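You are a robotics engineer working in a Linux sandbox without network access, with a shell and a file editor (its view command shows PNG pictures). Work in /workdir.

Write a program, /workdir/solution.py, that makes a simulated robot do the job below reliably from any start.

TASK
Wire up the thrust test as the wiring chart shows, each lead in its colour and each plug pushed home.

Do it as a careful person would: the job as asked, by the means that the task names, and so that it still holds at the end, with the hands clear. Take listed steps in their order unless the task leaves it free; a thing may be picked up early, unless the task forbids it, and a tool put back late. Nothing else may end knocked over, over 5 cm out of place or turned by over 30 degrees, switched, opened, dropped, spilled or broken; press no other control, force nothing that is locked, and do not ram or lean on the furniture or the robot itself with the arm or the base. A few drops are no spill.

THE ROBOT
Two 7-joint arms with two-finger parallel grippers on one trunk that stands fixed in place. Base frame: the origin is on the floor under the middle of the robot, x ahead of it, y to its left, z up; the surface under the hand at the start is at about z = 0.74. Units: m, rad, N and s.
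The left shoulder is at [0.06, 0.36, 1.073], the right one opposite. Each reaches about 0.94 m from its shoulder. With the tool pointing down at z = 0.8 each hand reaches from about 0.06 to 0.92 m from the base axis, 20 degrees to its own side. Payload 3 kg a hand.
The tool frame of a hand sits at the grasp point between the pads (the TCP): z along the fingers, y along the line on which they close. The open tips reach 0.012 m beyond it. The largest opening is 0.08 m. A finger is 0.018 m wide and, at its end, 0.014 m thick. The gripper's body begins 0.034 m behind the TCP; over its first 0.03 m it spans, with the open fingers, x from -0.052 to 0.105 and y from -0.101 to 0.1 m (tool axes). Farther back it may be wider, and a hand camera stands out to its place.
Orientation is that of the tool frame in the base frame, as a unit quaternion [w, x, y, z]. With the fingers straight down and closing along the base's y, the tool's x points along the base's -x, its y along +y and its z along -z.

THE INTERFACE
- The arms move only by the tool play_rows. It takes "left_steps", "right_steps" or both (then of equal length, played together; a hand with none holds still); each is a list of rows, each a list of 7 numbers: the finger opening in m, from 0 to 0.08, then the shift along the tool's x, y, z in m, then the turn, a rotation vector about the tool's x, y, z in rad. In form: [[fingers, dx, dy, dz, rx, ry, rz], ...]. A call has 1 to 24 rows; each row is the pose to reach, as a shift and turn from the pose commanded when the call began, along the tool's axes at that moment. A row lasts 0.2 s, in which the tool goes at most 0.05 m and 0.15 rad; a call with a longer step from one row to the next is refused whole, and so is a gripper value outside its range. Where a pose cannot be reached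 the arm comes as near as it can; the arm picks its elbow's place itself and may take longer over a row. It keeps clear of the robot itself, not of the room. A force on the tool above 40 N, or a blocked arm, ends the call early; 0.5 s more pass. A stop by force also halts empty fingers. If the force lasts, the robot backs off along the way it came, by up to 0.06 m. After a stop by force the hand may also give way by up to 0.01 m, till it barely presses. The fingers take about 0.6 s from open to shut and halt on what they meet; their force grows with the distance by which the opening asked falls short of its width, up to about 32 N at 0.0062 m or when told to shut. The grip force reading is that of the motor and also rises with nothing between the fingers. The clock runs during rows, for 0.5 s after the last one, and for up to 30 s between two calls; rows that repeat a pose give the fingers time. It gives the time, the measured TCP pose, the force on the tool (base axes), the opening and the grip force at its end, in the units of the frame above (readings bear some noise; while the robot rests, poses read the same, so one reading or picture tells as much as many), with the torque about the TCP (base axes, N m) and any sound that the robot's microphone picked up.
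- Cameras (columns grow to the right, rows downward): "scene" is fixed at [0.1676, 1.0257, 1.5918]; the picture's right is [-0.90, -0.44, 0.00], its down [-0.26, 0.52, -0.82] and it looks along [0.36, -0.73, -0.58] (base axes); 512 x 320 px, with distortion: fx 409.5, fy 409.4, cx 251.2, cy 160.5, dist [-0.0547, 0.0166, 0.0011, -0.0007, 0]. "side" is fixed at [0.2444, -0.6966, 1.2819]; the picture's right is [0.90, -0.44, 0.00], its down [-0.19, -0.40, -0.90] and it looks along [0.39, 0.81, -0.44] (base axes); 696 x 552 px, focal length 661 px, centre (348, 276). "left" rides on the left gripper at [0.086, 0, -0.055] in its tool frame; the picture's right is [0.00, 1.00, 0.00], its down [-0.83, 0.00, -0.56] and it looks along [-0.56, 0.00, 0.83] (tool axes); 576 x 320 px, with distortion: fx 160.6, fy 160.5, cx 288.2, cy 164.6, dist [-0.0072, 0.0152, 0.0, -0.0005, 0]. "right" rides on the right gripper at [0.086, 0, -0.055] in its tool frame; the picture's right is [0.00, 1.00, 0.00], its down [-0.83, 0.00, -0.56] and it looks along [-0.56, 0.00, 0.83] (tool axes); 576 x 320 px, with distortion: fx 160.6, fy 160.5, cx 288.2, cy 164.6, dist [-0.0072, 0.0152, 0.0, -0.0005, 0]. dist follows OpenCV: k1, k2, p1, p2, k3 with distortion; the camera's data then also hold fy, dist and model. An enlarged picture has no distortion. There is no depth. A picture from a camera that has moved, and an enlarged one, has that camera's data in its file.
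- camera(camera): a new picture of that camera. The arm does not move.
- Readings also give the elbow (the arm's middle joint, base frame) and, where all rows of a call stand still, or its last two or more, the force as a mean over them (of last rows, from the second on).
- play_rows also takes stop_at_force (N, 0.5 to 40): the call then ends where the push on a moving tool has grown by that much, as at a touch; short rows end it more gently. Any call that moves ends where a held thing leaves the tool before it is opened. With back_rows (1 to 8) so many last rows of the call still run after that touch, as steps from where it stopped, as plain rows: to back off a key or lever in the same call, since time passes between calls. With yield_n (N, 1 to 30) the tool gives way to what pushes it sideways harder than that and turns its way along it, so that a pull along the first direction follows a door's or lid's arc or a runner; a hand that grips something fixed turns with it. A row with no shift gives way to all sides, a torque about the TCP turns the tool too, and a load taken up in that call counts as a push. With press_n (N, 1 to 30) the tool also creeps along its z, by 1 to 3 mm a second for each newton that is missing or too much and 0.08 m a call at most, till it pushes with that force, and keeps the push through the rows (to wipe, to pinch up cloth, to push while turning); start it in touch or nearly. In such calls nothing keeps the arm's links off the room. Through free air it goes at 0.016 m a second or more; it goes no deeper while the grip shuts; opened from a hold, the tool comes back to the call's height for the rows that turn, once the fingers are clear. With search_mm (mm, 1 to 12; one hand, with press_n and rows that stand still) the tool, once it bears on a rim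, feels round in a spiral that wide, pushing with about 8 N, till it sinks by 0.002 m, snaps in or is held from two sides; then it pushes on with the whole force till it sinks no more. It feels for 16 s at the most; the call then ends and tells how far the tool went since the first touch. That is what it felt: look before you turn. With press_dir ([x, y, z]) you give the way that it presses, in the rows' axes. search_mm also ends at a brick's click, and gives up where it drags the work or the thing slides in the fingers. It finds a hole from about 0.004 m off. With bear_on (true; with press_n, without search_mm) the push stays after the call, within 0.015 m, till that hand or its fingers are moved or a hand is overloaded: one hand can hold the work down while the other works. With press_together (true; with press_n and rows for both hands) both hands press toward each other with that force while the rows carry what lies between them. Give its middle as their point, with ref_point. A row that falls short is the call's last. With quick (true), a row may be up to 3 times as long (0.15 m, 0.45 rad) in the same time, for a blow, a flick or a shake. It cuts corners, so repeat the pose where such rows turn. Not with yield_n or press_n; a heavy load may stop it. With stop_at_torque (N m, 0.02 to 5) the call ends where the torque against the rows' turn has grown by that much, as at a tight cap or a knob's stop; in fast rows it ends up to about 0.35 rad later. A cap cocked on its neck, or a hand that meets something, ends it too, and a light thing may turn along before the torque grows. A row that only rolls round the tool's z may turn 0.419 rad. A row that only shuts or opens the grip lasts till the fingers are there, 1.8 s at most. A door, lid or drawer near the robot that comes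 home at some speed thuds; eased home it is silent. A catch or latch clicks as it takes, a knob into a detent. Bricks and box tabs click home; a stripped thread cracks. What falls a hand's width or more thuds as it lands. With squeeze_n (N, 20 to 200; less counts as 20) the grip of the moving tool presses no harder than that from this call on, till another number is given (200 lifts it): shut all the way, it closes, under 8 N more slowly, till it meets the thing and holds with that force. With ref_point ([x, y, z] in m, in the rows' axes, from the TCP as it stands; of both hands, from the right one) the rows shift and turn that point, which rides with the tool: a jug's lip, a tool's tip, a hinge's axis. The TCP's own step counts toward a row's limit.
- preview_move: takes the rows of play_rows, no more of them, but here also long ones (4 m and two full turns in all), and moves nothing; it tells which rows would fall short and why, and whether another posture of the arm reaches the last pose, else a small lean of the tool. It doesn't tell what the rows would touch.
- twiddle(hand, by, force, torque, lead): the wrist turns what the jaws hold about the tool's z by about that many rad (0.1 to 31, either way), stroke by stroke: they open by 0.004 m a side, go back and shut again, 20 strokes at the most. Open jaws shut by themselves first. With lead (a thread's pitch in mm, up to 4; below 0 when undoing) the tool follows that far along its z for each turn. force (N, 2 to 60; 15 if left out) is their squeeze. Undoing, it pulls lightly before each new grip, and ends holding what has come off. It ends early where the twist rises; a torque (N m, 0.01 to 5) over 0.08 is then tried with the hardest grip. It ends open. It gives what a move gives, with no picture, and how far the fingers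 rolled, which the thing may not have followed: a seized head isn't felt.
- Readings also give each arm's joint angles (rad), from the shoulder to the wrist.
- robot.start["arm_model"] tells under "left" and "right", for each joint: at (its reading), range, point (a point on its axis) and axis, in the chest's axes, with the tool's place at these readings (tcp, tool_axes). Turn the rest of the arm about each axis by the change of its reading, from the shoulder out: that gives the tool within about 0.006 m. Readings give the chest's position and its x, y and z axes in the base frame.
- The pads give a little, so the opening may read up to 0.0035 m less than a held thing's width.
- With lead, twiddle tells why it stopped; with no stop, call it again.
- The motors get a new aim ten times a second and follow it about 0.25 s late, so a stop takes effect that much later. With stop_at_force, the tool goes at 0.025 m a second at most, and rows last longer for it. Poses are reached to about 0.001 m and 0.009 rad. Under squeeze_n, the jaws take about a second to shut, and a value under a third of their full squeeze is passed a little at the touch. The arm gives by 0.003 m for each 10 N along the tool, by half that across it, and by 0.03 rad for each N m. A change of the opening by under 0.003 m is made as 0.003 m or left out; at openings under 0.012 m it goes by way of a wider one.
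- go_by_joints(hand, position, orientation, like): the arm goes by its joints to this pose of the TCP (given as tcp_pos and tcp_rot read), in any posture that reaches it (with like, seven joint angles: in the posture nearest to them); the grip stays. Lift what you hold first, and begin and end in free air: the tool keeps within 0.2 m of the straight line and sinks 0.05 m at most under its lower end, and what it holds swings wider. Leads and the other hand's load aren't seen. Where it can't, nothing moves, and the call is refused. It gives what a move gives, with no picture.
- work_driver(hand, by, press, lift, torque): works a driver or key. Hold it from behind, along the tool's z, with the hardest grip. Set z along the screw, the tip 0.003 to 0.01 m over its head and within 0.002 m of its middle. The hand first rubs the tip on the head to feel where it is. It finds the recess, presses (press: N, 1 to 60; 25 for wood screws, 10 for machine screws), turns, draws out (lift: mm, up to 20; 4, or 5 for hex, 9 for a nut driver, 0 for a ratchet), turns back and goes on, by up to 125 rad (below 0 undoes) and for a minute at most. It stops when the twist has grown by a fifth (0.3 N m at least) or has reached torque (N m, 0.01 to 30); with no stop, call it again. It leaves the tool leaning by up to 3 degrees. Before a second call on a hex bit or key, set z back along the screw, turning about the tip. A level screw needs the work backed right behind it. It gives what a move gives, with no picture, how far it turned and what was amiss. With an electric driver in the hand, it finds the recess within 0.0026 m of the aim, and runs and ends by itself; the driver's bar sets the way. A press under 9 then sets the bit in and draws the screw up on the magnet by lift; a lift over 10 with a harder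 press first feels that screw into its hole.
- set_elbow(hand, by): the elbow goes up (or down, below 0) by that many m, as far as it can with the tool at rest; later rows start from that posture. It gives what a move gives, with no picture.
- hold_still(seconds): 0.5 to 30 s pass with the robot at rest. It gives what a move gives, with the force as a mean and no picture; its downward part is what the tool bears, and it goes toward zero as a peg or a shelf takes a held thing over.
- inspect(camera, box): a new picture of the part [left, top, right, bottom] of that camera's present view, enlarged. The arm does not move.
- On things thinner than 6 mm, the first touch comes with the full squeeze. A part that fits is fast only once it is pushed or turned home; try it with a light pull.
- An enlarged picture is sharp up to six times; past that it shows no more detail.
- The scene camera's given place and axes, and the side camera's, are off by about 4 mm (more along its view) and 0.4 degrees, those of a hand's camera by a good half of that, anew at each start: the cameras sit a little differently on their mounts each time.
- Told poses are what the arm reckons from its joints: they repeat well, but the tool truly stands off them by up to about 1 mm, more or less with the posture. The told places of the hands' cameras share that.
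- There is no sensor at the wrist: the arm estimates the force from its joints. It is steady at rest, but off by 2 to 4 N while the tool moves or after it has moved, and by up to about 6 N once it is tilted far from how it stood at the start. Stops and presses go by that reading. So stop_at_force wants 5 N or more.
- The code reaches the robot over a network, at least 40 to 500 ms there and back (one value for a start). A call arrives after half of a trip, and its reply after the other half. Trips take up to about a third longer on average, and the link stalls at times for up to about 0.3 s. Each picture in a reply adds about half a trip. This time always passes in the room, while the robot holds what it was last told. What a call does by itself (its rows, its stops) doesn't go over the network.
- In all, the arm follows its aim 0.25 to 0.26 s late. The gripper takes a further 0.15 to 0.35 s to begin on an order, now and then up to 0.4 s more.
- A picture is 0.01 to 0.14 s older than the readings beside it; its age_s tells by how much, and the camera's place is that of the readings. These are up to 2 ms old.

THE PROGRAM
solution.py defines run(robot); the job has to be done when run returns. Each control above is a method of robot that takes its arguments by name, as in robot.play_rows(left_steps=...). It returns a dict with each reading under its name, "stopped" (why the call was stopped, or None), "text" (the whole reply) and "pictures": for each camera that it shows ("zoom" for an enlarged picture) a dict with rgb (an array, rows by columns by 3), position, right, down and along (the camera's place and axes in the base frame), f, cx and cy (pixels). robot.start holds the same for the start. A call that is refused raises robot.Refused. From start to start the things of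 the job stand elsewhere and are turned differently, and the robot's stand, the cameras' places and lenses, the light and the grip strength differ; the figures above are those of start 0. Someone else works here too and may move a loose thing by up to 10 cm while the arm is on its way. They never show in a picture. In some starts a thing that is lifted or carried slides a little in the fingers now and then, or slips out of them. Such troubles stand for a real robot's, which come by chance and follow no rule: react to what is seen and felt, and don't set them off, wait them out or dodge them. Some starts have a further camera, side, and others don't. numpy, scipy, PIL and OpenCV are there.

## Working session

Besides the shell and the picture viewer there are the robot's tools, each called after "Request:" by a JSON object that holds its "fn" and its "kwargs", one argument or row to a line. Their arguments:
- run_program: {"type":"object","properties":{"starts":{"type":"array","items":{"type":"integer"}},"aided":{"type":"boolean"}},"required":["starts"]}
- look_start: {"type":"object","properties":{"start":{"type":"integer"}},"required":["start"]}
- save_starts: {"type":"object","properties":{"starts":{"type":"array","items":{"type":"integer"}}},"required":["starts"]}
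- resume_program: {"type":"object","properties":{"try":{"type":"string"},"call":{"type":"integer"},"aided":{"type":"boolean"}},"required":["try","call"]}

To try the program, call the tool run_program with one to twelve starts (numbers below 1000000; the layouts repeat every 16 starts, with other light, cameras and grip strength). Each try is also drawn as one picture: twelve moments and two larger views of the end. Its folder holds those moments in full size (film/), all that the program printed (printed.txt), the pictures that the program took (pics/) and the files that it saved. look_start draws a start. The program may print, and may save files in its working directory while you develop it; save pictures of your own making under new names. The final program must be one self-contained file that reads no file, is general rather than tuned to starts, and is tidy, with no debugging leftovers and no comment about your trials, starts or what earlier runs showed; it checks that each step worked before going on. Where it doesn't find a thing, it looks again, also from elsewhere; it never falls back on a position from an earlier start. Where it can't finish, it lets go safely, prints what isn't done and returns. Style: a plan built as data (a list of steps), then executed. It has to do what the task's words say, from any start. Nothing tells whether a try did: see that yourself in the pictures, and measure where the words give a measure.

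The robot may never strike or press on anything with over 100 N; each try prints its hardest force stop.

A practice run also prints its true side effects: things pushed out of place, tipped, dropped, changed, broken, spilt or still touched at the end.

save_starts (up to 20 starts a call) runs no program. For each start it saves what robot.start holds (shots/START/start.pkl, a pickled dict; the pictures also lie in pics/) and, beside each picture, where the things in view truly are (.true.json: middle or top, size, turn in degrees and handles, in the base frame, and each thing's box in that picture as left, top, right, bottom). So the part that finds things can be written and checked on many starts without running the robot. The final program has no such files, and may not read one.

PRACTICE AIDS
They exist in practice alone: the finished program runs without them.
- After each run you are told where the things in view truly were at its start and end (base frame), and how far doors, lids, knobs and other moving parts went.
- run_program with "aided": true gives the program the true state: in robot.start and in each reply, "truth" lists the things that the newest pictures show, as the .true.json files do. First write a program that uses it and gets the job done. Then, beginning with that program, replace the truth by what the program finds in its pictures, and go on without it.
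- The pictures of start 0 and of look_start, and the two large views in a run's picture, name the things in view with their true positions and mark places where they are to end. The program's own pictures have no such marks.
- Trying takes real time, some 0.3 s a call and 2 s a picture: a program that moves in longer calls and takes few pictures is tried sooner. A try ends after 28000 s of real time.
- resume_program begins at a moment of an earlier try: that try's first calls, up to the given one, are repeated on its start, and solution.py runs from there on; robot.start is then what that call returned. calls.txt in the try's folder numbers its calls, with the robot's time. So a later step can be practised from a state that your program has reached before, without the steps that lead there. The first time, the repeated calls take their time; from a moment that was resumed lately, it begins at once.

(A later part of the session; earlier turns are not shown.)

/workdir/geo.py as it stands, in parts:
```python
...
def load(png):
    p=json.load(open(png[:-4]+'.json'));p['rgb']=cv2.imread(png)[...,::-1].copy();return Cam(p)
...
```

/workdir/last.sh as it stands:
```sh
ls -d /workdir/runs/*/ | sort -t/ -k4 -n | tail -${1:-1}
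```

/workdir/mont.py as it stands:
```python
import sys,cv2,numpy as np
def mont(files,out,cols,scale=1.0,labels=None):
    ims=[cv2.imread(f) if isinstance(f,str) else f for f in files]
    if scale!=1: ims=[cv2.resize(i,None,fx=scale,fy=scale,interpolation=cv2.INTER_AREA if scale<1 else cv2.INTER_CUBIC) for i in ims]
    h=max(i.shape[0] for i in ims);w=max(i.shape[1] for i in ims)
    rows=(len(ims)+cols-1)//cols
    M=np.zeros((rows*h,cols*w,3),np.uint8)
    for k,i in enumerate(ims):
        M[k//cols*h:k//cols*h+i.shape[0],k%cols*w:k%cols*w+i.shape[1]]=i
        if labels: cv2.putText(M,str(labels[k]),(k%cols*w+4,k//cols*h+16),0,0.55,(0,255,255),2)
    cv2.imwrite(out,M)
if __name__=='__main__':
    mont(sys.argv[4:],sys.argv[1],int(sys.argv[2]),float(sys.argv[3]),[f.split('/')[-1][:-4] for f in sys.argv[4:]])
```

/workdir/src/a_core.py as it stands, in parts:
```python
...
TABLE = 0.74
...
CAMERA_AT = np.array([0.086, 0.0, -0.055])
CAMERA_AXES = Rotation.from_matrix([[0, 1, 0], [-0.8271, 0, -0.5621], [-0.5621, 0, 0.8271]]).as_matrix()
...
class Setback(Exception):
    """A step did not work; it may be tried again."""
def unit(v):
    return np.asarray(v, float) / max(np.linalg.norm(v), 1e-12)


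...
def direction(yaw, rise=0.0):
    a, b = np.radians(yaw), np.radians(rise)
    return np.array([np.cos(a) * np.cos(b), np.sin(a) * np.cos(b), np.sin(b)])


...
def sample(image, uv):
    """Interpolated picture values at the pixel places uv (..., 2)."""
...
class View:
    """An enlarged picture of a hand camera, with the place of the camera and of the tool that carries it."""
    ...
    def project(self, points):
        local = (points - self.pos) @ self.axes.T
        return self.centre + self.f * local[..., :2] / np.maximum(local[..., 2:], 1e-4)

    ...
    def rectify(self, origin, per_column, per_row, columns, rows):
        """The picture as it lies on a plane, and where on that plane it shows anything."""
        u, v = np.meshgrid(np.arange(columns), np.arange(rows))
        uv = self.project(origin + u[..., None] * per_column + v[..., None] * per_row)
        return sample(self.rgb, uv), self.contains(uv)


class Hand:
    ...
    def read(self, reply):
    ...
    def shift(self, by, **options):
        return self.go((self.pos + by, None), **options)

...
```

Request:
{"fn": "run_program", "kwargs": {
  "starts": [1,21,42,63,100,105]
}}

```text
start 1: the program ran to its end; ended at 25 s after 25 calls; force stops 0; side effects: none; picture: runs/007_start1/film.png
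truly, at the start (base frame, m): black lead middle [0.504, 0.344, 0.744]; black plug middle [0.567, 0.416, 0.746], turned -54.0 degrees; black plug middle [0.591, 0.384, 0.747], turned -50.0 degrees; green lead middle [0.532, 0.306, 0.744]; green plug middle [0.64, 0.306, 0.746], turned -103.0 degrees; green plug middle [0.625, 0.258, 0.746], turned -105.0 degrees; red lead middle [0.502, 0.194, 0.743]; red plug middle [0.6, 0.199, 0.746], turned -103.0 degrees; red plug middle [0.588, 0.148, 0.746], turned -103.0 degrees; yellow lead middle [0.636, 0.036, 0.746]; yellow plug middle [0.706, 0.104, 0.746], turned -54.0 degrees; yellow plug middle [0.737, 0.062, 0.746], turned -54.0 degrees; white lead middle [0.533, 0.021, 0.742]; white plug middle [0.646, -0.002, 0.746], turned -114.0 degrees; white plug middle [0.624, -0.049, 0.746], turned -114.0 degrees; blue lead middle [0.636, -0.151, 0.743]
truly, at the end (base frame, m): black lead middle [0.504, 0.344, 0.744]; black plug middle [0.567, 0.416, 0.746], turned -54.0 degrees; black plug middle [0.591, 0.384, 0.747], turned -50.0 degrees; green lead middle [0.532, 0.306, 0.744]; green plug middle [0.64, 0.306, 0.746], turned -103.0 degrees; green plug middle [0.625, 0.258, 0.746], turned -105.0 degrees; red lead middle [0.502, 0.194, 0.743]; red plug middle [0.6, 0.199, 0.746], turned -103.0 degrees; red plug middle [0.588, 0.148, 0.746], turned -103.0 degrees; yellow lead middle [0.636, 0.036, 0.746]; yellow plug middle [0.706, 0.104, 0.746], turned -54.0 degrees; yellow plug middle [0.737, 0.062, 0.746], turned -54.0 degrees; white lead middle [0.533, 0.021, 0.742]; white plug middle [0.646, -0.002, 0.746], turned -114.0 degrees; white plug middle [0.624, -0.049, 0.746], turned -114.0 degrees; blue lead middle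 [0.636, -0.151, 0.743]

start 21: the program ran to its end; ended at 22 s after 25 calls; force stops 0; side effects: none; picture: runs/007_start21/film.png
truly, at the start (base frame, m): black lead middle [0.573, 0.358, 0.743]; black plug middle [0.669, 0.372, 0.746], turned -97.0 degrees; black plug middle [0.663, 0.32, 0.746], turned -97.0 degrees; green lead middle [0.575, 0.211, 0.742]; green plug middle [0.67, 0.259, 0.746], turned -77.0 degrees; green plug middle [0.682, 0.208, 0.746], turned -77.0 degrees; red lead middle [0.657, 0.177, 0.744]; red plug middle [0.755, 0.197, 0.746], turned -104.0 degrees; red plug middle [0.742, 0.147, 0.746], turned -104.0 degrees; yellow lead middle [0.615, 0.001, 0.742]; yellow plug middle [0.706, 0.054, 0.746], turned -70.0 degrees; yellow plug middle [0.715, 0.004, 0.746], turned -74.0 degrees; white lead middle [0.621, -0.072, 0.742]; white plug middle [0.731, -0.04, 0.746], turned -84.0 degrees; white plug middle [0.735, -0.091, 0.746], turned -87.0 degrees; blue lead middle [0.607, -0.136, 0.744]
truly, at the end (base frame, m): black lead middle [0.573, 0.358, 0.743]; black plug middle [0.669, 0.372, 0.746], turned -97.0 degrees; black plug middle [0.663, 0.32, 0.746], turned -97.0 degrees; green lead middle [0.575, 0.211, 0.742]; green plug middle [0.67, 0.259, 0.746], turned -77.0 degrees; green plug middle [0.682, 0.208, 0.746], turned -77.0 degrees; red lead middle [0.657, 0.177, 0.744]; red plug middle [0.755, 0.197, 0.746], turned -104.0 degrees; red plug middle [0.742, 0.147, 0.746], turned -104.0 degrees; yellow lead middle [0.615, 0.001, 0.742]; yellow plug middle [0.706, 0.054, 0.746], turned -70.0 degrees; yellow plug middle [0.715, 0.004, 0.746], turned -74.0 degrees; white lead middle [0.621, -0.072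, 0.742]; white plug middle [0.731, -0.04, 0.746], turned -84.0 degrees; white plug middle [0.735, -0.091, 0.746], turned -87.0 degrees; blue lead middle [0.607, -0.136, 0.744]

start 42: the program ran to its end; ended at 28 s after 25 calls; force stops 0; side effects: none; picture: runs/007_start42/film.png
truly, at the start (base frame, m): black lead middle [0.6, 0.328, 0.743]; black plug middle [0.678, 0.385, 0.746], turned -69.0 degrees; black plug middle [0.697, 0.337, 0.746], turned -69.0 degrees; green lead middle [0.514, 0.206, 0.742]; green plug middle [0.601, 0.269, 0.746], turned -68.0 degrees; green plug middle [0.62, 0.22, 0.746], turned -68.0 degrees; red lead middle [0.555, 0.116, 0.743]; red plug middle [0.644, 0.156, 0.746], turned -80.0 degrees; red plug middle [0.644, 0.129, 0.747], turned -60.0 degrees; yellow lead middle [0.623, 0.063, 0.745]; yellow plug middle [0.722, 0.059, 0.746], turned -104.0 degrees; yellow plug middle [0.711, 0.008, 0.746], turned -111.0 degrees; white lead middle [0.523, -0.062, 0.742]; white plug middle [0.639, -0.041, 0.746], turned -85.0 degrees; white plug middle [0.628, -0.056, 0.746], turned -77.0 degrees; blue lead middle [0.572, -0.129, 0.743]
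truly, at the end (base frame, m): black lead middle [0.6, 0.328, 0.743]; black plug middle [0.678, 0.385, 0.746], turned -69.0 degrees; black plug middle [0.697, 0.337, 0.746], turned -69.0 degrees; green lead middle [0.514, 0.206, 0.742]; green plug middle [0.601, 0.269, 0.746], turned -68.0 degrees; green plug middle [0.62, 0.22, 0.746], turned -68.0 degrees; red lead middle [0.555, 0.116, 0.743]; red plug middle [0.644, 0.156, 0.746], turned -80.0 degrees; red plug middle [0.644, 0.129, 0.747], turned -60.0 degrees; yellow lead middle [0.623, 0.063, 0.745]; yellow plug middle [0.722, 0.059, 0.746], turned -104.0 degrees; yellow plug middle [0.711, 0.008, 0.746], turned -111.0 degrees; white lead middle [0.523, -0.062, 0.742]; white plug middle [0.639, -0.041, 0.746], turned -85.0 degrees; white plug middle [0.628, -0.056, 0.746], turned -77.0 degrees; blue lead middle [0.572, -0.129, 0.743]

start 63: the program ran to its end; ended at 26 s after 25 calls; force stops 0; side effects: none; picture: runs/007_start63/film.png
truly, at the start (base frame, m): black lead middle [0.639, 0.312, 0.743]; black plug middle [0.723, 0.36, 0.746], turned -75.0 degrees; black plug middle [0.736, 0.31, 0.746], turned -75.0 degrees; green lead middle [0.571, 0.251, 0.742]; green plug middle [0.677, 0.264, 0.746], turned -97.0 degrees; green plug middle [0.671, 0.213, 0.746], turned -97.0 degrees; red lead middle [0.67, 0.118, 0.743]; red plug middle [0.758, 0.159, 0.746], turned -81.0 degrees; red plug middle [0.767, 0.107, 0.746], turned -81.0 degrees; yellow lead middle [0.57, 0.011, 0.742]; yellow plug middle [0.667, 0.045, 0.746], turned -86.0 degrees; yellow plug middle [0.671, -0.007, 0.746], turned -86.0 degrees; white lead middle [0.628, -0.101, 0.742]; white plug middle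 [0.734, -0.058, 0.746], turned -81.0 degrees; white plug middle [0.742, -0.11, 0.746], turned -81.0 degrees; blue lead middle [0.662, -0.159, 0.744]
truly, at the end (base frame, m): black lead middle [0.639, 0.312, 0.743]; black plug middle [0.723, 0.36, 0.746], turned -75.0 degrees; black plug middle [0.736, 0.31, 0.746], turned -75.0 degrees; green lead middle [0.571, 0.251, 0.742]; green plug middle [0.677, 0.264, 0.746], turned -97.0 degrees; green plug middle [0.671, 0.213, 0.746], turned -97.0 degrees; red lead middle [0.67, 0.118, 0.743]; red plug middle [0.758, 0.159, 0.746], turned -81.0 degrees; red plug middle [0.767, 0.107, 0.746], turned -81.0 degrees; yellow lead middle [0.57, 0.011, 0.742]; yellow plug middle [0.667, 0.045, 0.746], turned -86.0 degrees; yellow plug middle [0.671, -0.007, 0.746], turned -86.0 degrees; white lead middle [0.628, -0.101, 0.742]; white plug middle [0.734, -0.058, 0.746], turned -81.0 degrees; white plug middle [0.742, -0.11, 0.746], turned -81.0 degrees; blue lead middle [0.662, -0.159, 0.744]

start 100: the program ran to its end; ended at 33 s after 25 calls; force stops 0; side effects: none; picture: runs/007_start100/film.png
truly, at the start (base frame, m): black lead middle [0.629, 0.33, 0.743]; black plug middle [0.724, 0.35, 0.746], turned -94.0 degrees; black plug middle [0.72, 0.298, 0.746], turned -94.0 degrees; green lead middle [0.597, 0.189, 0.742]; green plug middle [0.688, 0.245, 0.746], turned -73.0 degrees; green plug middle [0.704, 0.195, 0.746], turned -73.0 degrees; red lead middle [0.664, 0.104, 0.743]; red plug middle [0.761, 0.112, 0.746], turned -101.0 degrees; red plug middle [0.751, 0.061, 0.746], turned -101.0 degrees; yellow lead middle [0.641, -0.009, 0.742]; yellow plug middle [0.742, 0.007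, 0.746], turned -96.0 degrees; yellow plug middle [0.736, -0.045, 0.746], turned -96.0 degrees; white lead middle [0.627, -0.122, 0.743]; white plug middle [0.735, -0.087, 0.746], turned -81.0 degrees; white plug middle [0.741, -0.132, 0.746], turned -92.0 degrees; blue lead middle [0.611, -0.142, 0.745]
truly, at the end (base frame, m): black lead middle [0.629, 0.33, 0.743]; black plug middle [0.724, 0.35, 0.746], turned -94.0 degrees; black plug middle [0.72, 0.298, 0.746], turned -94.0 degrees; green lead middle [0.597, 0.189, 0.742]; green plug middle [0.688, 0.245, 0.746], turned -73.0 degrees; green plug middle [0.704, 0.195, 0.746], turned -73.0 degrees; red lead middle [0.664, 0.104, 0.743]; red plug middle [0.761, 0.112, 0.746], turned -101.0 degrees; red plug middle [0.751, 0.061, 0.746], turned -101.0 degrees; yellow lead middle [0.641, -0.009, 0.742]; yellow plug middle [0.742, 0.007, 0.746], turned -96.0 degrees; yellow plug middle [0.736, -0.045, 0.746], turned -96.0 degrees; white lead middle [0.627, -0.122, 0.743]; white plug middle [0.735, -0.087, 0.746], turned -81.0 degrees; white plug middle [0.741, -0.132, 0.746], turned -92.0 degrees; blue lead middle [0.611, -0.142, 0.745]

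start 105: the program ran to its end; ended at 28 s after 25 calls; force stops 0; side effects: none; picture: runs/007_start105/film.png
truly, at the start (base frame, m): black lead middle [0.493, 0.331, 0.743]; black plug middle [0.581, 0.372, 0.746], turned -80.0 degrees; black plug middle [0.59, 0.321, 0.746], turned -80.0 degrees; green lead middle [0.511, 0.212, 0.742]; green plug middle [0.599, 0.272, 0.746], turned -69.0 degrees; green plug middle [0.618, 0.224, 0.746], turned -69.0 degrees; red lead middle [0.513, 0.125, 0.743]; red plug middle [0.603, 0.163, 0.746], turned -83.0 degrees; red plug middle [0.609, 0.111, 0.746], turned -83.0 degrees; yellow lead middle [0.622, 0.0, 0.742]; yellow plug middle [0.708, 0.055, 0.746], turned -72.0 degrees; yellow plug middle [0.724, 0.006, 0.746], turned -74.0 degrees; white lead middle [0.548, -0.064, 0.742]; white plug middle [0.667, -0.076, 0.746], turned -107.0 degrees; white plug middle [0.647, -0.094, 0.746], turned -92.0 degrees; blue lead middle [0.626, -0.22, 0.743]
truly, at the end (base frame, m): black lead middle [0.493, 0.331, 0.743]; black plug middle [0.581, 0.372, 0.746], turned -80.0 degrees; black plug middle [0.59, 0.321, 0.746], turned -80.0 degrees; green lead middle [0.511, 0.212, 0.742]; green plug middle [0.599, 0.272, 0.746], turned -69.0 degrees; green plug middle [0.618, 0.224, 0.746], turned -69.0 degrees; red lead middle [0.513, 0.125, 0.743]; red plug middle [0.603, 0.163, 0.746], turned -83.0 degrees; red plug middle [0.609, 0.111, 0.746], turned -83.0 degrees; yellow lead middle [0.622, 0.0, 0.742]; yellow plug middle [0.708, 0.055, 0.746], turned -72.0 degrees; yellow plug middle [0.724, 0.006, 0.746], turned -74.0 degrees; white lead middle [0.548, -0.064, 0.742]; white plug middle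 [0.667, -0.076, 0.746], turned -107.0 degrees; white plug middle [0.647, -0.094, 0.746], turned -92.0 degrees; blue lead middle [0.626, -0.22, 0.743]
```

```bash
cd /workdir; python3 - $(./last.sh 6) <<'E'
import sys,pickle
from mont import mont
ims=[]
for k,d in enumerate(sys.argv[1:]):
    log=pickle.load(open(d+'log.pkl','rb'))
    ims+=[log[i][3]['rgb'][...,::-1] for i in ((4,3,6,7) if k%2 else (11,12,13,15))]
mont(ims,'v/a.png',4,0.85)
E
```

```text
(no output)
```

View /workdir/v/a.png

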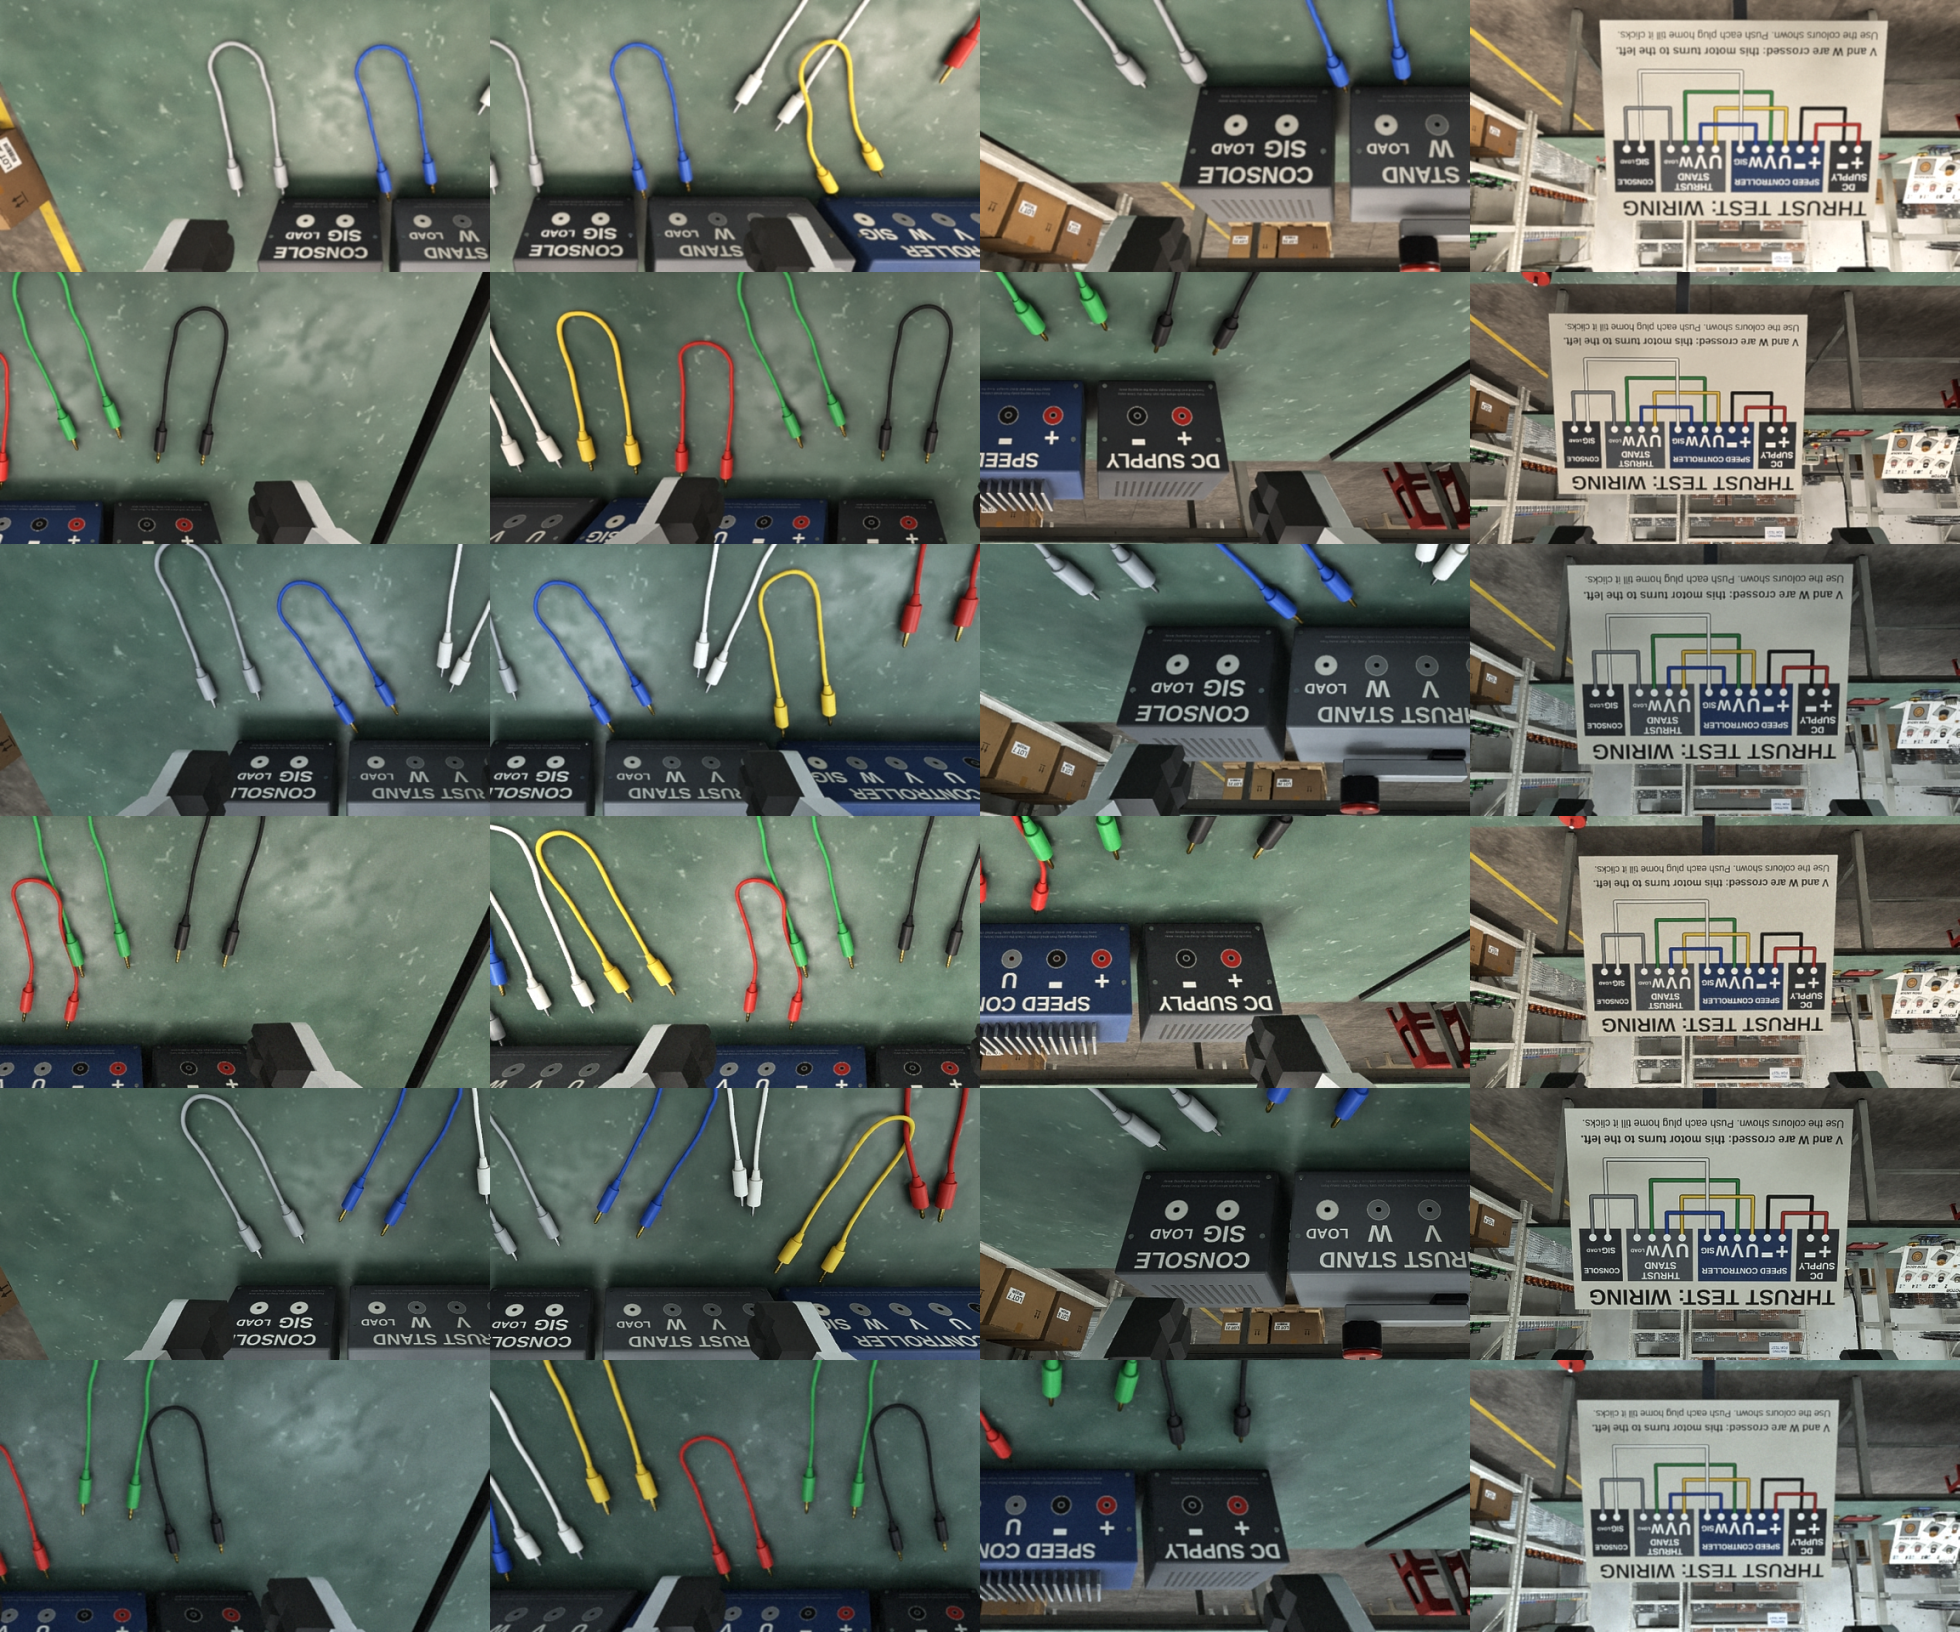

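```bash
cd /workdir; cat > src/b_panel.py <<'E'
# ---------------------------------------------------------------- the camera's mount

# The seam between a dark pad and its light finger in the tool frame, y counted from the pad's face.
PAD_SEAM = np.array([(0.009, 0.0092, 0.0075), (0.009, 0.0092, -0.0064),
                     (0.009, 0.0078, -0.0064), (-0.009, 0.0078, -0.0064)])


def peak_offsets(profiles, offsets):
    """For each row of profiles: the offset of its highest value, between the samples, and that value."""
    best = np.clip(np.argmax(profiles, 1), 1, profiles.shape[1] - 2)
    a, b, c = (profiles[np.arange(len(best)), best + k] for k in (-1, 0, 1))
    between = np.clip((a - c) / np.minimum(2 * (a - 2 * b + c), -1e-9), -1, 1)
    return offsets[best] + between * (offsets[1] - offsets[0]), b


def measure_mount(view, width):
    """How far the camera sits off its told place in the tool frame, from a picture of the open fingers."""
    grey = cv2.GaussianBlur(view.rgb.mean(2), (0, 0), 1.0)
    points, normals = [], []
    for sign in (1, -1):
        seam = (PAD_SEAM + Y * width / 2) * [1, sign, 1] @ view.tool_rot.T + view.tool_pos
        for a, b, shares in zip(seam, seam[1:], (np.linspace(0.1, 0.85, 14), [0.5], np.linspace(0.12, 0.85, 14))):
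            du, dv = unit(view.project(b) - view.project(a))
            points += [a + (b - a) * share for share in shares]
            normals += [np.array([dv, -du]) * sign] * len(shares)
    points, normals = np.array(points), np.array(normals)

    def seen(error):
        return view.project(points - (error @ view.tool_rot.T)[..., None, :])

    grid = np.mgrid[-12:13, -8:9, -10:11].reshape(3, -1).T * 0.001
    uv = seen(grid)
    contrast = np.log((sample(grey, uv + 3 * normals) + 10) / (sample(grey, uv - 3 * normals) + 10))
    error = grid[np.argmax(np.minimum(contrast, 1.0).mean(1))]
    offsets = np.arange(-5, 5.1, 0.5)
    for _ in range(3):
        uv = seen(error)
        profiles = sample(grey, uv[:, None] + offsets[:, None] * normals[:, None])
        edges = uv + peak_offsets(np.gradient(profiles, axis=1), offsets)[0][:, None] * normals
        fit = least_squares(lambda e: np.sum((seen(e) - edges) * normals, 1), error,
                            x_scale=1e-3, loss="soft_l1", f_scale=0.4)
        error = fit.x
    if np.mean(np.abs(fit.fun) < 1.0) < 0.8:
        raise Setback("the fingers' seams were not seen clearly")
    return error


# ---------------------------------------------------------------- the sockets

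# Each instrument with its sockets from left to right, and the way from the first socket of all to its first.
INSTRUMENTS = [("supply", ["+", "-"], 0.0), ("controller", ["+", "-", "U", "V", "W", "SIG"], 0.124),
               ("stand", ["U", "V", "W", "LOAD"], 0.412), ("console", ["SIG", "LOAD"], 0.626)]
SOCKET_PITCH = 0.043
SOCKET_HEIGHT = 0.04
RING_RADIUS = 0.01
SOCKETS = [f"{name} {label}" for name, labels, _ in INSTRUMENTS for label in labels]
SOCKET_WAY = np.array([way + k * SOCKET_PITCH for _, labels, way in INSTRUMENTS for k in range(len(labels))])


def ring_likeness(grey, radius):
    """How well the edges around each pixel follow a circle of that radius."""
    grey = cv2.GaussianBlur(grey, (0, 0), 0.8)
    gx, gy = cv2.Sobel(grey, -1, 1, 0) / 8, cv2.Sobel(grey, -1, 0, 1) / 8
    power = gx * gx + gy * gy + 4
    reach = int(radius * 1.3) + 1
    v, u = np.mgrid[-reach:reach + 1, -reach:reach + 1]
    band = np.exp(-((np.hypot(u, v) - radius) / (0.09 * radius)) ** 2)
    turn = 2 * np.arctan2(v, u)
    return (cv2.filter2D((gx * gx - gy * gy) / power, -1, np.float32(band * np.cos(turn)))
            + cv2.filter2D(2 * gx * gy / power, -1, np.float32(band * np.sin(turn)))) / band.sum()


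def find_socket_row(views):
    """The rough places of all sockets and the heading in which a plug goes in, from views of the whole row."""
    xs, top, res, columns = np.arange(0.62, 0.94, 0.004), 0.7, 0.001, 1300
    likeness = np.zeros((len(xs), columns))
    for view in views:
        for k, x in enumerate(xs):
            rgb, shown = view.rectify(np.array([x, top, TABLE + SOCKET_HEIGHT + 16 * res]),
                                      -Y * res, -Z * res, columns, 33)
            found = ring_likeness(rgb.mean(2), RING_RADIUS / res) * shown.all(0)
            likeness[k] = np.maximum(likeness[k], found[15:18].max(0))
    likeness = ndimage.maximum_filter(likeness, (3, 9))
    way = SOCKET_WAY - SOCKET_WAY.mean()
    best = (0.0,)
    for yaw in np.arange(-12, 12.1, 0.5):
        rows = np.round(way * np.sin(np.radians(yaw)) / 0.004).astype(int)
        cols = np.round(way * np.cos(np.radians(yaw)) / res).astype(int)
        total = sum(ndimage.shift(likeness, (-r, -c), order=0) for r, c in zip(rows, cols))
        total = ndimage.uniform_filter(total, (3, 9)) / len(way)
        k, column = np.unravel_index(np.argmax(total), total.shape)
        best = max(best, (total[k, column], yaw, xs[k], top - column * res))
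    if best[0] < 0.36:
        raise Setback("the row of sockets was not found")
    _, yaw, x, y = best
    return np.array([x, y, TABLE + SOCKET_HEIGHT]) + way[:, None] * direction(yaw - 90), yaw


def find_ring(view, near, yaw, within=0.008):
    """The pixel at the middle of the socket ring that lies near a place, or None."""
    res, across = 0.0004, direction(yaw - 90)
    half = int((RING_RADIUS * 1.4 + within) / res)
    origin = near + (Z - across) * half * res
    rgb, shown = view.rectify(origin, across * res, -Z * res, 2 * half + 1, 2 * half + 1)
    grey = rgb.mean(2)
    edge = half - int(within / res)
    likeness = ring_likeness(grey, 0.96 * RING_RADIUS / res)[edge:-edge, edge:-edge]
    middle = np.array(np.unravel_index(np.argmax(likeness), likeness.shape)[::-1], float) + edge
    angles = np.linspace(0, 2 * np.pi, 72, endpoint=False)
    spokes = np.stack([np.cos(angles), np.sin(angles)], 1)
    radii = RING_RADIUS / res + np.arange(-4, 4.1, 0.25)
    grey = cv2.GaussianBlur(grey, (0, 0), 0.8)
    for _ in range(2):
        uv = middle + spokes[:, None] * radii[:, None]
        rim, strength = peak_offsets(-np.gradient(sample(grey, uv), 0.25, axis=1), radii)
        fit = least_squares(lambda p: p[0] + spokes @ p[1:] - rim, [np.median(rim), 0, 0], loss="cauchy", f_scale=0.3)
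        middle += fit.x[1:]
    good = (np.abs(fit.fun) < 0.7) & (strength > 2) & (sample(np.float32(shown), uv[:, -1]) > 0.99)
    if good.mean() < 0.7 or abs(fit.x[0] * res / RING_RADIUS - 1) > 0.1:
        return None
    return view.project(origin + (middle[0] * across - middle[1] * Z) * res)


def fit_instrument(sightings, rough, yaw):
    """The places of an instrument's sockets and their heading, from sightings (socket number, view, pixel)."""
    way = (np.arange(len(rough)) - (len(rough) - 1) / 2) * SOCKET_PITCH

    def places(p):
        return p[:3] + way[:, None] * direction(p[3] - 90)

    def misfit(p):
        errors = [(view.project(places(p)[k]) - uv) * np.linalg.norm(p[:3] - view.pos) / view.f / 0.0002
                  for k, view, uv in sightings]
        return np.concatenate([*errors, [(p[3] - yaw) / 0.5]])

    if len({k for k, _, _ in sightings}) < 2 or len(sightings) < 3:
        raise Setback("too few sockets were seen")
    fit = least_squares(misfit, [*rough.mean(0), yaw], x_scale=[1e-3, 1e-3, 1e-3, 1], loss="soft_l1")
    if np.median(np.abs(fit.fun)) > 2.5:
        raise Setback("the sockets' pictures do not agree")
    return places(fit.x), fit.x[3]


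# ---------------------------------------------------------------- the chart

# Logarithms of red over green and of blue over green, and of the brightness against white paper.
WIRE_TINTS = {"red": (1.45, 0.0, -0.95), "black": (0.0, 0.0, -1.9), "yellow": (0.2, -1.2, -0.35),
              "green": (-0.95, -0.65, -0.95), "blue": (-0.65, 0.75, -0.85), "white": (0.0, 0.0, -0.05),
              "grey": (0.0, 0.05, -0.5)}
COLOURS = list(WIRE_TINTS)


def tint(rgb):
    log = np.log(np.asarray(rgb) + 8)
    return np.stack([log[..., 0] - log[..., 1], log[..., 2] - log[..., 1], np.log(np.mean(rgb, -1) + 8)], -1)


def find_terminals(grey):
    """The chart's row of white terminal dots from left to right (the camera is upside down), and their radius."""
    least_light = cv2.GaussianBlur(grey, (0, 0), 0.7)
    best = (0.0,)
    for radius in np.arange(3.5, 8.1, 0.5):
        v, u = np.mgrid[:grey.shape[0], :grey.shape[1]]
        pixels = np.stack([u, v], -1).astype(np.float32)

        def around(share, degrees):
            return np.array([sample(least_light, pixels + direction(a)[:2] * radius * share) for a in degrees])

        inside = np.minimum(around(0.65, range(0, 360, 45)).min(0), least_light)
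        score = cv2.GaussianBlur(inside - around(1.4, range(-30, 211, 30)).max(0), (0, 0), 0.8)
        v, u = np.nonzero((score == ndimage.maximum_filter(score, 9)) & (score > 12))
        dots, weights = np.stack([u, v], 1).astype(float), score[v, u]
        for a in dots:
            for b in dots[dots[:, 0] > a[0] + 20 * radius]:
                along = unit(b - a)
                near = np.nonzero(np.abs((dots - a) @ [-along[1], along[0]]) < 2.0)[0]
                near = near[np.argsort(-weights[near])[:len(SOCKETS)]]
                if len(near) == len(SOCKETS) and weights[near].sum() > best[0]:
                    best = (weights[near].sum(), dots[near][np.argsort(-dots[near, 0])], radius)
    if not best[0]:
        raise Setback("the chart's terminals were not found")
    return best[1:]


def read_chart(view):
    """For each colour, the numbers of the two sockets that the chart joins with it."""
    dots, _ = find_terminals(view.rgb.min(2))
    gaps = np.linalg.norm(np.diff(dots, axis=0), axis=1)
    pitch = np.median(gaps)
    between_instruments = np.diff(SOCKET_WAY) > 1.2 * SOCKET_PITCH
    if np.any((gaps > 1.3 * pitch) != between_instruments):
        raise Setback("the chart's terminals do not match the instruments")
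    across = unit(dots[0] - dots[-1])
    down = np.array([across[1], -across[0]])
    stems = dots[:, None] + down * pitch * np.linspace(0.8, 1.25, 7)[:, None]
    paper = np.percentile(sample(view.rgb, stems + across * pitch / 2).reshape(-1, 3), 70, axis=0)
    strips = tint(np.median(sample(view.rgb, stems[:, :, None] + across * np.linspace(-0.8, 0.8, 5)[:, None]), (1, 2)))
    cost = np.linalg.norm((strips - tint(paper))[:, None] - np.repeat(list(WIRE_TINTS.values()), 2, 0), axis=2)
    terminals, wires = linear_sum_assignment(cost)
    if np.any(np.argmin(cost, 1) // 2 != wires // 2):
        raise Setback("the chart's colours were not clear")
    return {colour: tuple(int(t) for t in terminals[wires // 2 == k]) for k, colour in enumerate(COLOURS)}


E
cat > dev.py <<'E'
import glob,pickle,json,sys,time
exec(''.join(open(f).read() for f in sorted(glob.glob('/workdir/src/[a-y]_*.py'))))
from mont import mont
np.set_printoptions(precision=4,suppress=True,linewidth=200)
def show(ims,cols,scale=1,labels=None,out='/workdir/v/a.png'): mont([np.ascontiguousarray(np.clip(i,0,255).astype(np.uint8)[...,::-1]) for i in ims],out,cols,scale,labels)
def loadview(png,err=np.zeros(3)):
    p=json.load(open(png[:-4]+'.json'));p['rgb']=cv2.imread(png)[...,::-1].copy();return View(p,err)
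E
cat > t1.py <<'E'
from dev import *
for d in ('runs/005_start0','runs/005_start16'):
    log=pickle.load(open(d+'/log.pkl','rb'));ba=pickle.load(open(d+'/ba.pkl','rb'))
    for l in log:
        if l[1]=='finger' and l[2] in (0.04,):
            v=View(l[5],np.zeros(3));x=ba[l[0]]
            P=CAMERA_AXES@(np.zeros(3)-CAMERA_AT)
            print(l[0],measure_mount(v,l[2])*1e3,CAMERA_AXES.T@(x[:3]+np.cross(x[3:],P))*1e3)
for d in sorted(glob.glob('runs/007*')):
    log=pickle.load(open(d+'/log.pkl','rb'));err={};pv=[]
    print(d)
    for s,tag,w,p in log:
        t=time.time()
        if tag=='finger': err[s]=measure_mount(View(p,np.zeros(3)),w);print('  ',s,err[s]*1e3,w)
        v=View(p,err[s])
        if tag=='panel':pv.append(v)
        if tag=='chart':
            try: print('  ',read_chart(v),round(time.time()-t,1))
            except Setback as e: print(e)
    t=time.time();P,yaw=find_socket_row(pv);print('  ',P[0],yaw,time.time()-t)
    print('  ',[sum(find_ring(v,q,yaw) is not None for v in pv) for q in P])
E
python3 t1.py
```

```text
left [-4.9893  0.3555  2.3911] [-4.4135  0.3271  2.1591]
right [ 2.4778  1.9254 -1.748 ] [ 2.7931  1.7396 -2.0834]
left [ 0.4331 -0.6853 -4.0845] [ 0.9937 -0.4646 -4.5822]
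right [-0.2916  1.2661 -0.3911] [-0.0964  1.5229 -0.8634]
runs/007_start1
   left [-2.1    -1.1784 -1.8868] 0.08
   {'red': (0, 2), 'black': (1, 3), 'yellow': (4, 8), 'green': (5, 10), 'blue': (6, 9), 'white': (7, 12), 'grey': (11, 13)} 0.4
   right [2.3657 0.1267 0.5852] 0.08
the chart's colours were not clear
   [0.7629 0.4269 0.78  ] -0.5 4.288339138031006
   [1, 1, 2, 2, 2, 2, 2, 2, 2, 2, 2, 2, 2, 2]
runs/007_start100
   left [ 0.9471  1.0708 -3.134 ] 0.08
   {'red': (0, 2), 'black': (1, 3), 'yellow': (4, 8), 'green': (5, 10), 'blue': (6, 9), 'white': (7, 12), 'grey': (11, 13)} 0.4
   right [ 0.1933  1.5373 -0.5151] 0.08
   {'red': (0, 2), 'black': (1, 3), 'yellow': (4, 8), 'green': (5, 10), 'blue': (6, 9), 'white': (7, 12), 'grey': (11, 13)} 0.3
   [0.812  0.3269 0.78  ] 0.0 4.336876630783081
   [2, 2, 2, 3, 2, 2, 2, 2, 3, 2, 2, 2, 1, 1]
runs/007_start105
   left [-2.1824  0.048   2.8612] 0.08
   {'red': (0, 2), 'black': (1, 3), 'yellow': (4, 8), 'green': (5, 10), 'blue': (6, 9), 'white': (7, 12), 'grey': (11, 13)} 0.4
   right [ 1.662   1.2492 -3.5678] 0.08
   {'red': (0, 2), 'black': (1, 3), 'yellow': (4, 8), 'green': (5, 10), 'blue': (6, 9), 'white': (7, 12), 'grey': (11, 13)} 0.4
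   [0.76   0.3759 0.78  ] 0.0 4.216310977935791
   [1, 2, 2, 2, 2, 2, 2, 2, 2, 2, 2, 2, 1, 1]
runs/007_start21
   left [-0.4013  2.767  -1.3183] 0.08
   {'red': (0, 2), 'black': (1, 3), 'yellow': (4, 8), 'green': (5, 10), 'blue': (6, 9), 'white': (7, 12), 'grey': (11, 13)} 0.4
   right [ 2.2148  0.6502 -1.9562] 0.08
   {'red': (0, 2), 'black': (1, 3), 'yellow': (4, 8), 'green': (5, 10), 'blue': (6, 9), 'white': (7, 12), 'grey': (11, 13)} 0.4
   [0.812  0.3759 0.78  ] 0.0 4.170764207839966
   [1, 2, 2, 2, 3, 2, 2, 2, 2, 3, 2, 2, 2, 1]
runs/007_start42
   left [ 3.6378  0.7307 -2.4939] 0.0801
   {'red': (0, 2), 'black': (1, 3), 'yellow': (4, 8), 'green': (5, 10), 'blue': (6, 9), 'white': (7, 12), 'grey': (11, 13)} 0.4
   right [-0.2132 -0.4662  0.7349] 0.0801
   {'red': (0, 2), 'black': (1, 3), 'yellow': (4, 8), 'green': (5, 10), 'blue': (6, 9), 'white': (7, 12), 'grey': (11, 13)} 0.3
   [0.76   0.3759 0.78  ] 0.0 4.070050954818726
   [1, 2, 2, 2, 2, 2, 2, 2, 2, 2, 2, 2, 2, 1]
runs/007_start63
   left [ 0.2997 -1.0363  1.7777] 0.0799
   {'red': (0, 2), 'black': (1, 3), 'yellow': (4, 8), 'green': (5, 10), 'blue': (6, 9), 'white': (7, 12), 'grey': (11, 13)} 0.4
   right [-3.2277  0.687   0.4038] 0.0799
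   {'red': (0, 2), 'black': (1, 3), 'yellow': (4, 8), 'green': (5, 10), 'blue': (6, 9), 'white': (7, 12), 'grey': (11, 13)} 0.4
   [0.808  0.3759 0.78  ] 0.0 4.201822519302368
   [1, 2, 2, 2, 3, 2, 2, 2, 2, 3, 2, 2, 2, 1]
```

```bash
cd /workdir; python3 - <<'E'
s=open('src/b_panel.py').read()
s=s.replace("""PAD_SEAM = np.array([(0.009, 0.0092, 0.0075), (0.009, 0.0092, -0.0064),
                     (0.009, 0.0078, -0.0064), (-0.009, 0.0078, -0.0064)])""","""PAD_SEAM = np.array([(0.0094, 0.0092, 0.0071), (0.0094, 0.0092, -0.0068),
                     (0.0094, 0.0078, -0.0068), (-0.0086, 0.0078, -0.0068)])""")
s=s.replace("""    if np.any(np.argmin(cost, 1) // 2 != wires // 2):
""","""    chosen = cost[:, wires]
    swapped = chosen + chosen.T - np.diag(chosen)[:, None] - np.diag(chosen)
    if swapped[wires[:, None] // 2 != wires // 2].min() < 0.1:
""")
open('src/b_panel.py','w').write(s)
E
cat > t2.py <<'E'
from dev import *
ims=[]
for d in sorted(glob.glob('runs/007*')):
    log=pickle.load(open(d+'/log.pkl','rb'));err={}
    print([read_chart(View(p,np.zeros(3)))['green'] for s,tag,w,p in log if tag=='chart'])
    for k in (3,12):
        if (k==3)!=(d[-2:] in('21','63')):continue
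        v=View(log[k][3],np.zeros(3))
        rgb,ok=v.rectify(np.array([0.80,v.pos[1]+(0.1 if k==3 else 0.26),0.745]),-Y*.001,-X*.001,400,330)
        b=cv2.GaussianBlur(rgb,(0,0),0.8);t=tint(b)
        bg=np.stack([cv2.medianBlur(np.clip(b[...,c],0,255).astype(np.uint8),41) for c in range(3)],-1).astype(np.float32)
        tb=tint(bg);print(d,'table',np.median(tb[ok],0),np.percentile(tb[ok],[5,95],axis=0).round(2).tolist())
        e=t-tb
        g=-(t[...,0]+t[...,1])/2
        ims+=[rgb*ok[...,None],np.repeat((128+g*500)[...,None],3,2),np.repeat((128+(t[...,0]-t[...,1])*300)[...,None],3,2),np.repeat((128+e[...,2]*150)[...,None],3,2)]
show(ims,4,0.85)
E
python3 t2.py
```

```text
[(5, 10), (5, 10)]
runs/007_start1 table [-0.0695 -0.1284  4.9127] [[-0.15, -0.19, 3.82], [0.0, 0.0, 5.15]]
[(5, 10), (5, 10)]
runs/007_start100 table [-0.1582 -0.0619  4.7185] [[-0.24, -0.11, 4.01], [-0.09, 0.0, 5.0]]
[(5, 10), (5, 10)]
runs/007_start105 table [-0.174  -0.0481  4.7303] [[-0.28, -0.12, 3.62], [-0.11, 0.1, 5.06]]
[(5, 10), (5, 10)]
runs/007_start21 table [-0.1398 -0.1335  4.9028] [[-0.22, -0.19, 4.05], [-0.02, -0.09, 5.13]]
[(5, 10), (5, 10)]
runs/007_start42 table [-0.1807 -0.083   4.5072] [[-0.27, -0.16, 3.62], [-0.1, 0.05, 4.76]]
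[(5, 10), (5, 10)]
runs/007_start63 table [-0.238  -0.0553  4.4348] [[-0.31, -0.11, 3.83], [-0.14, -0.03, 4.61]]
```

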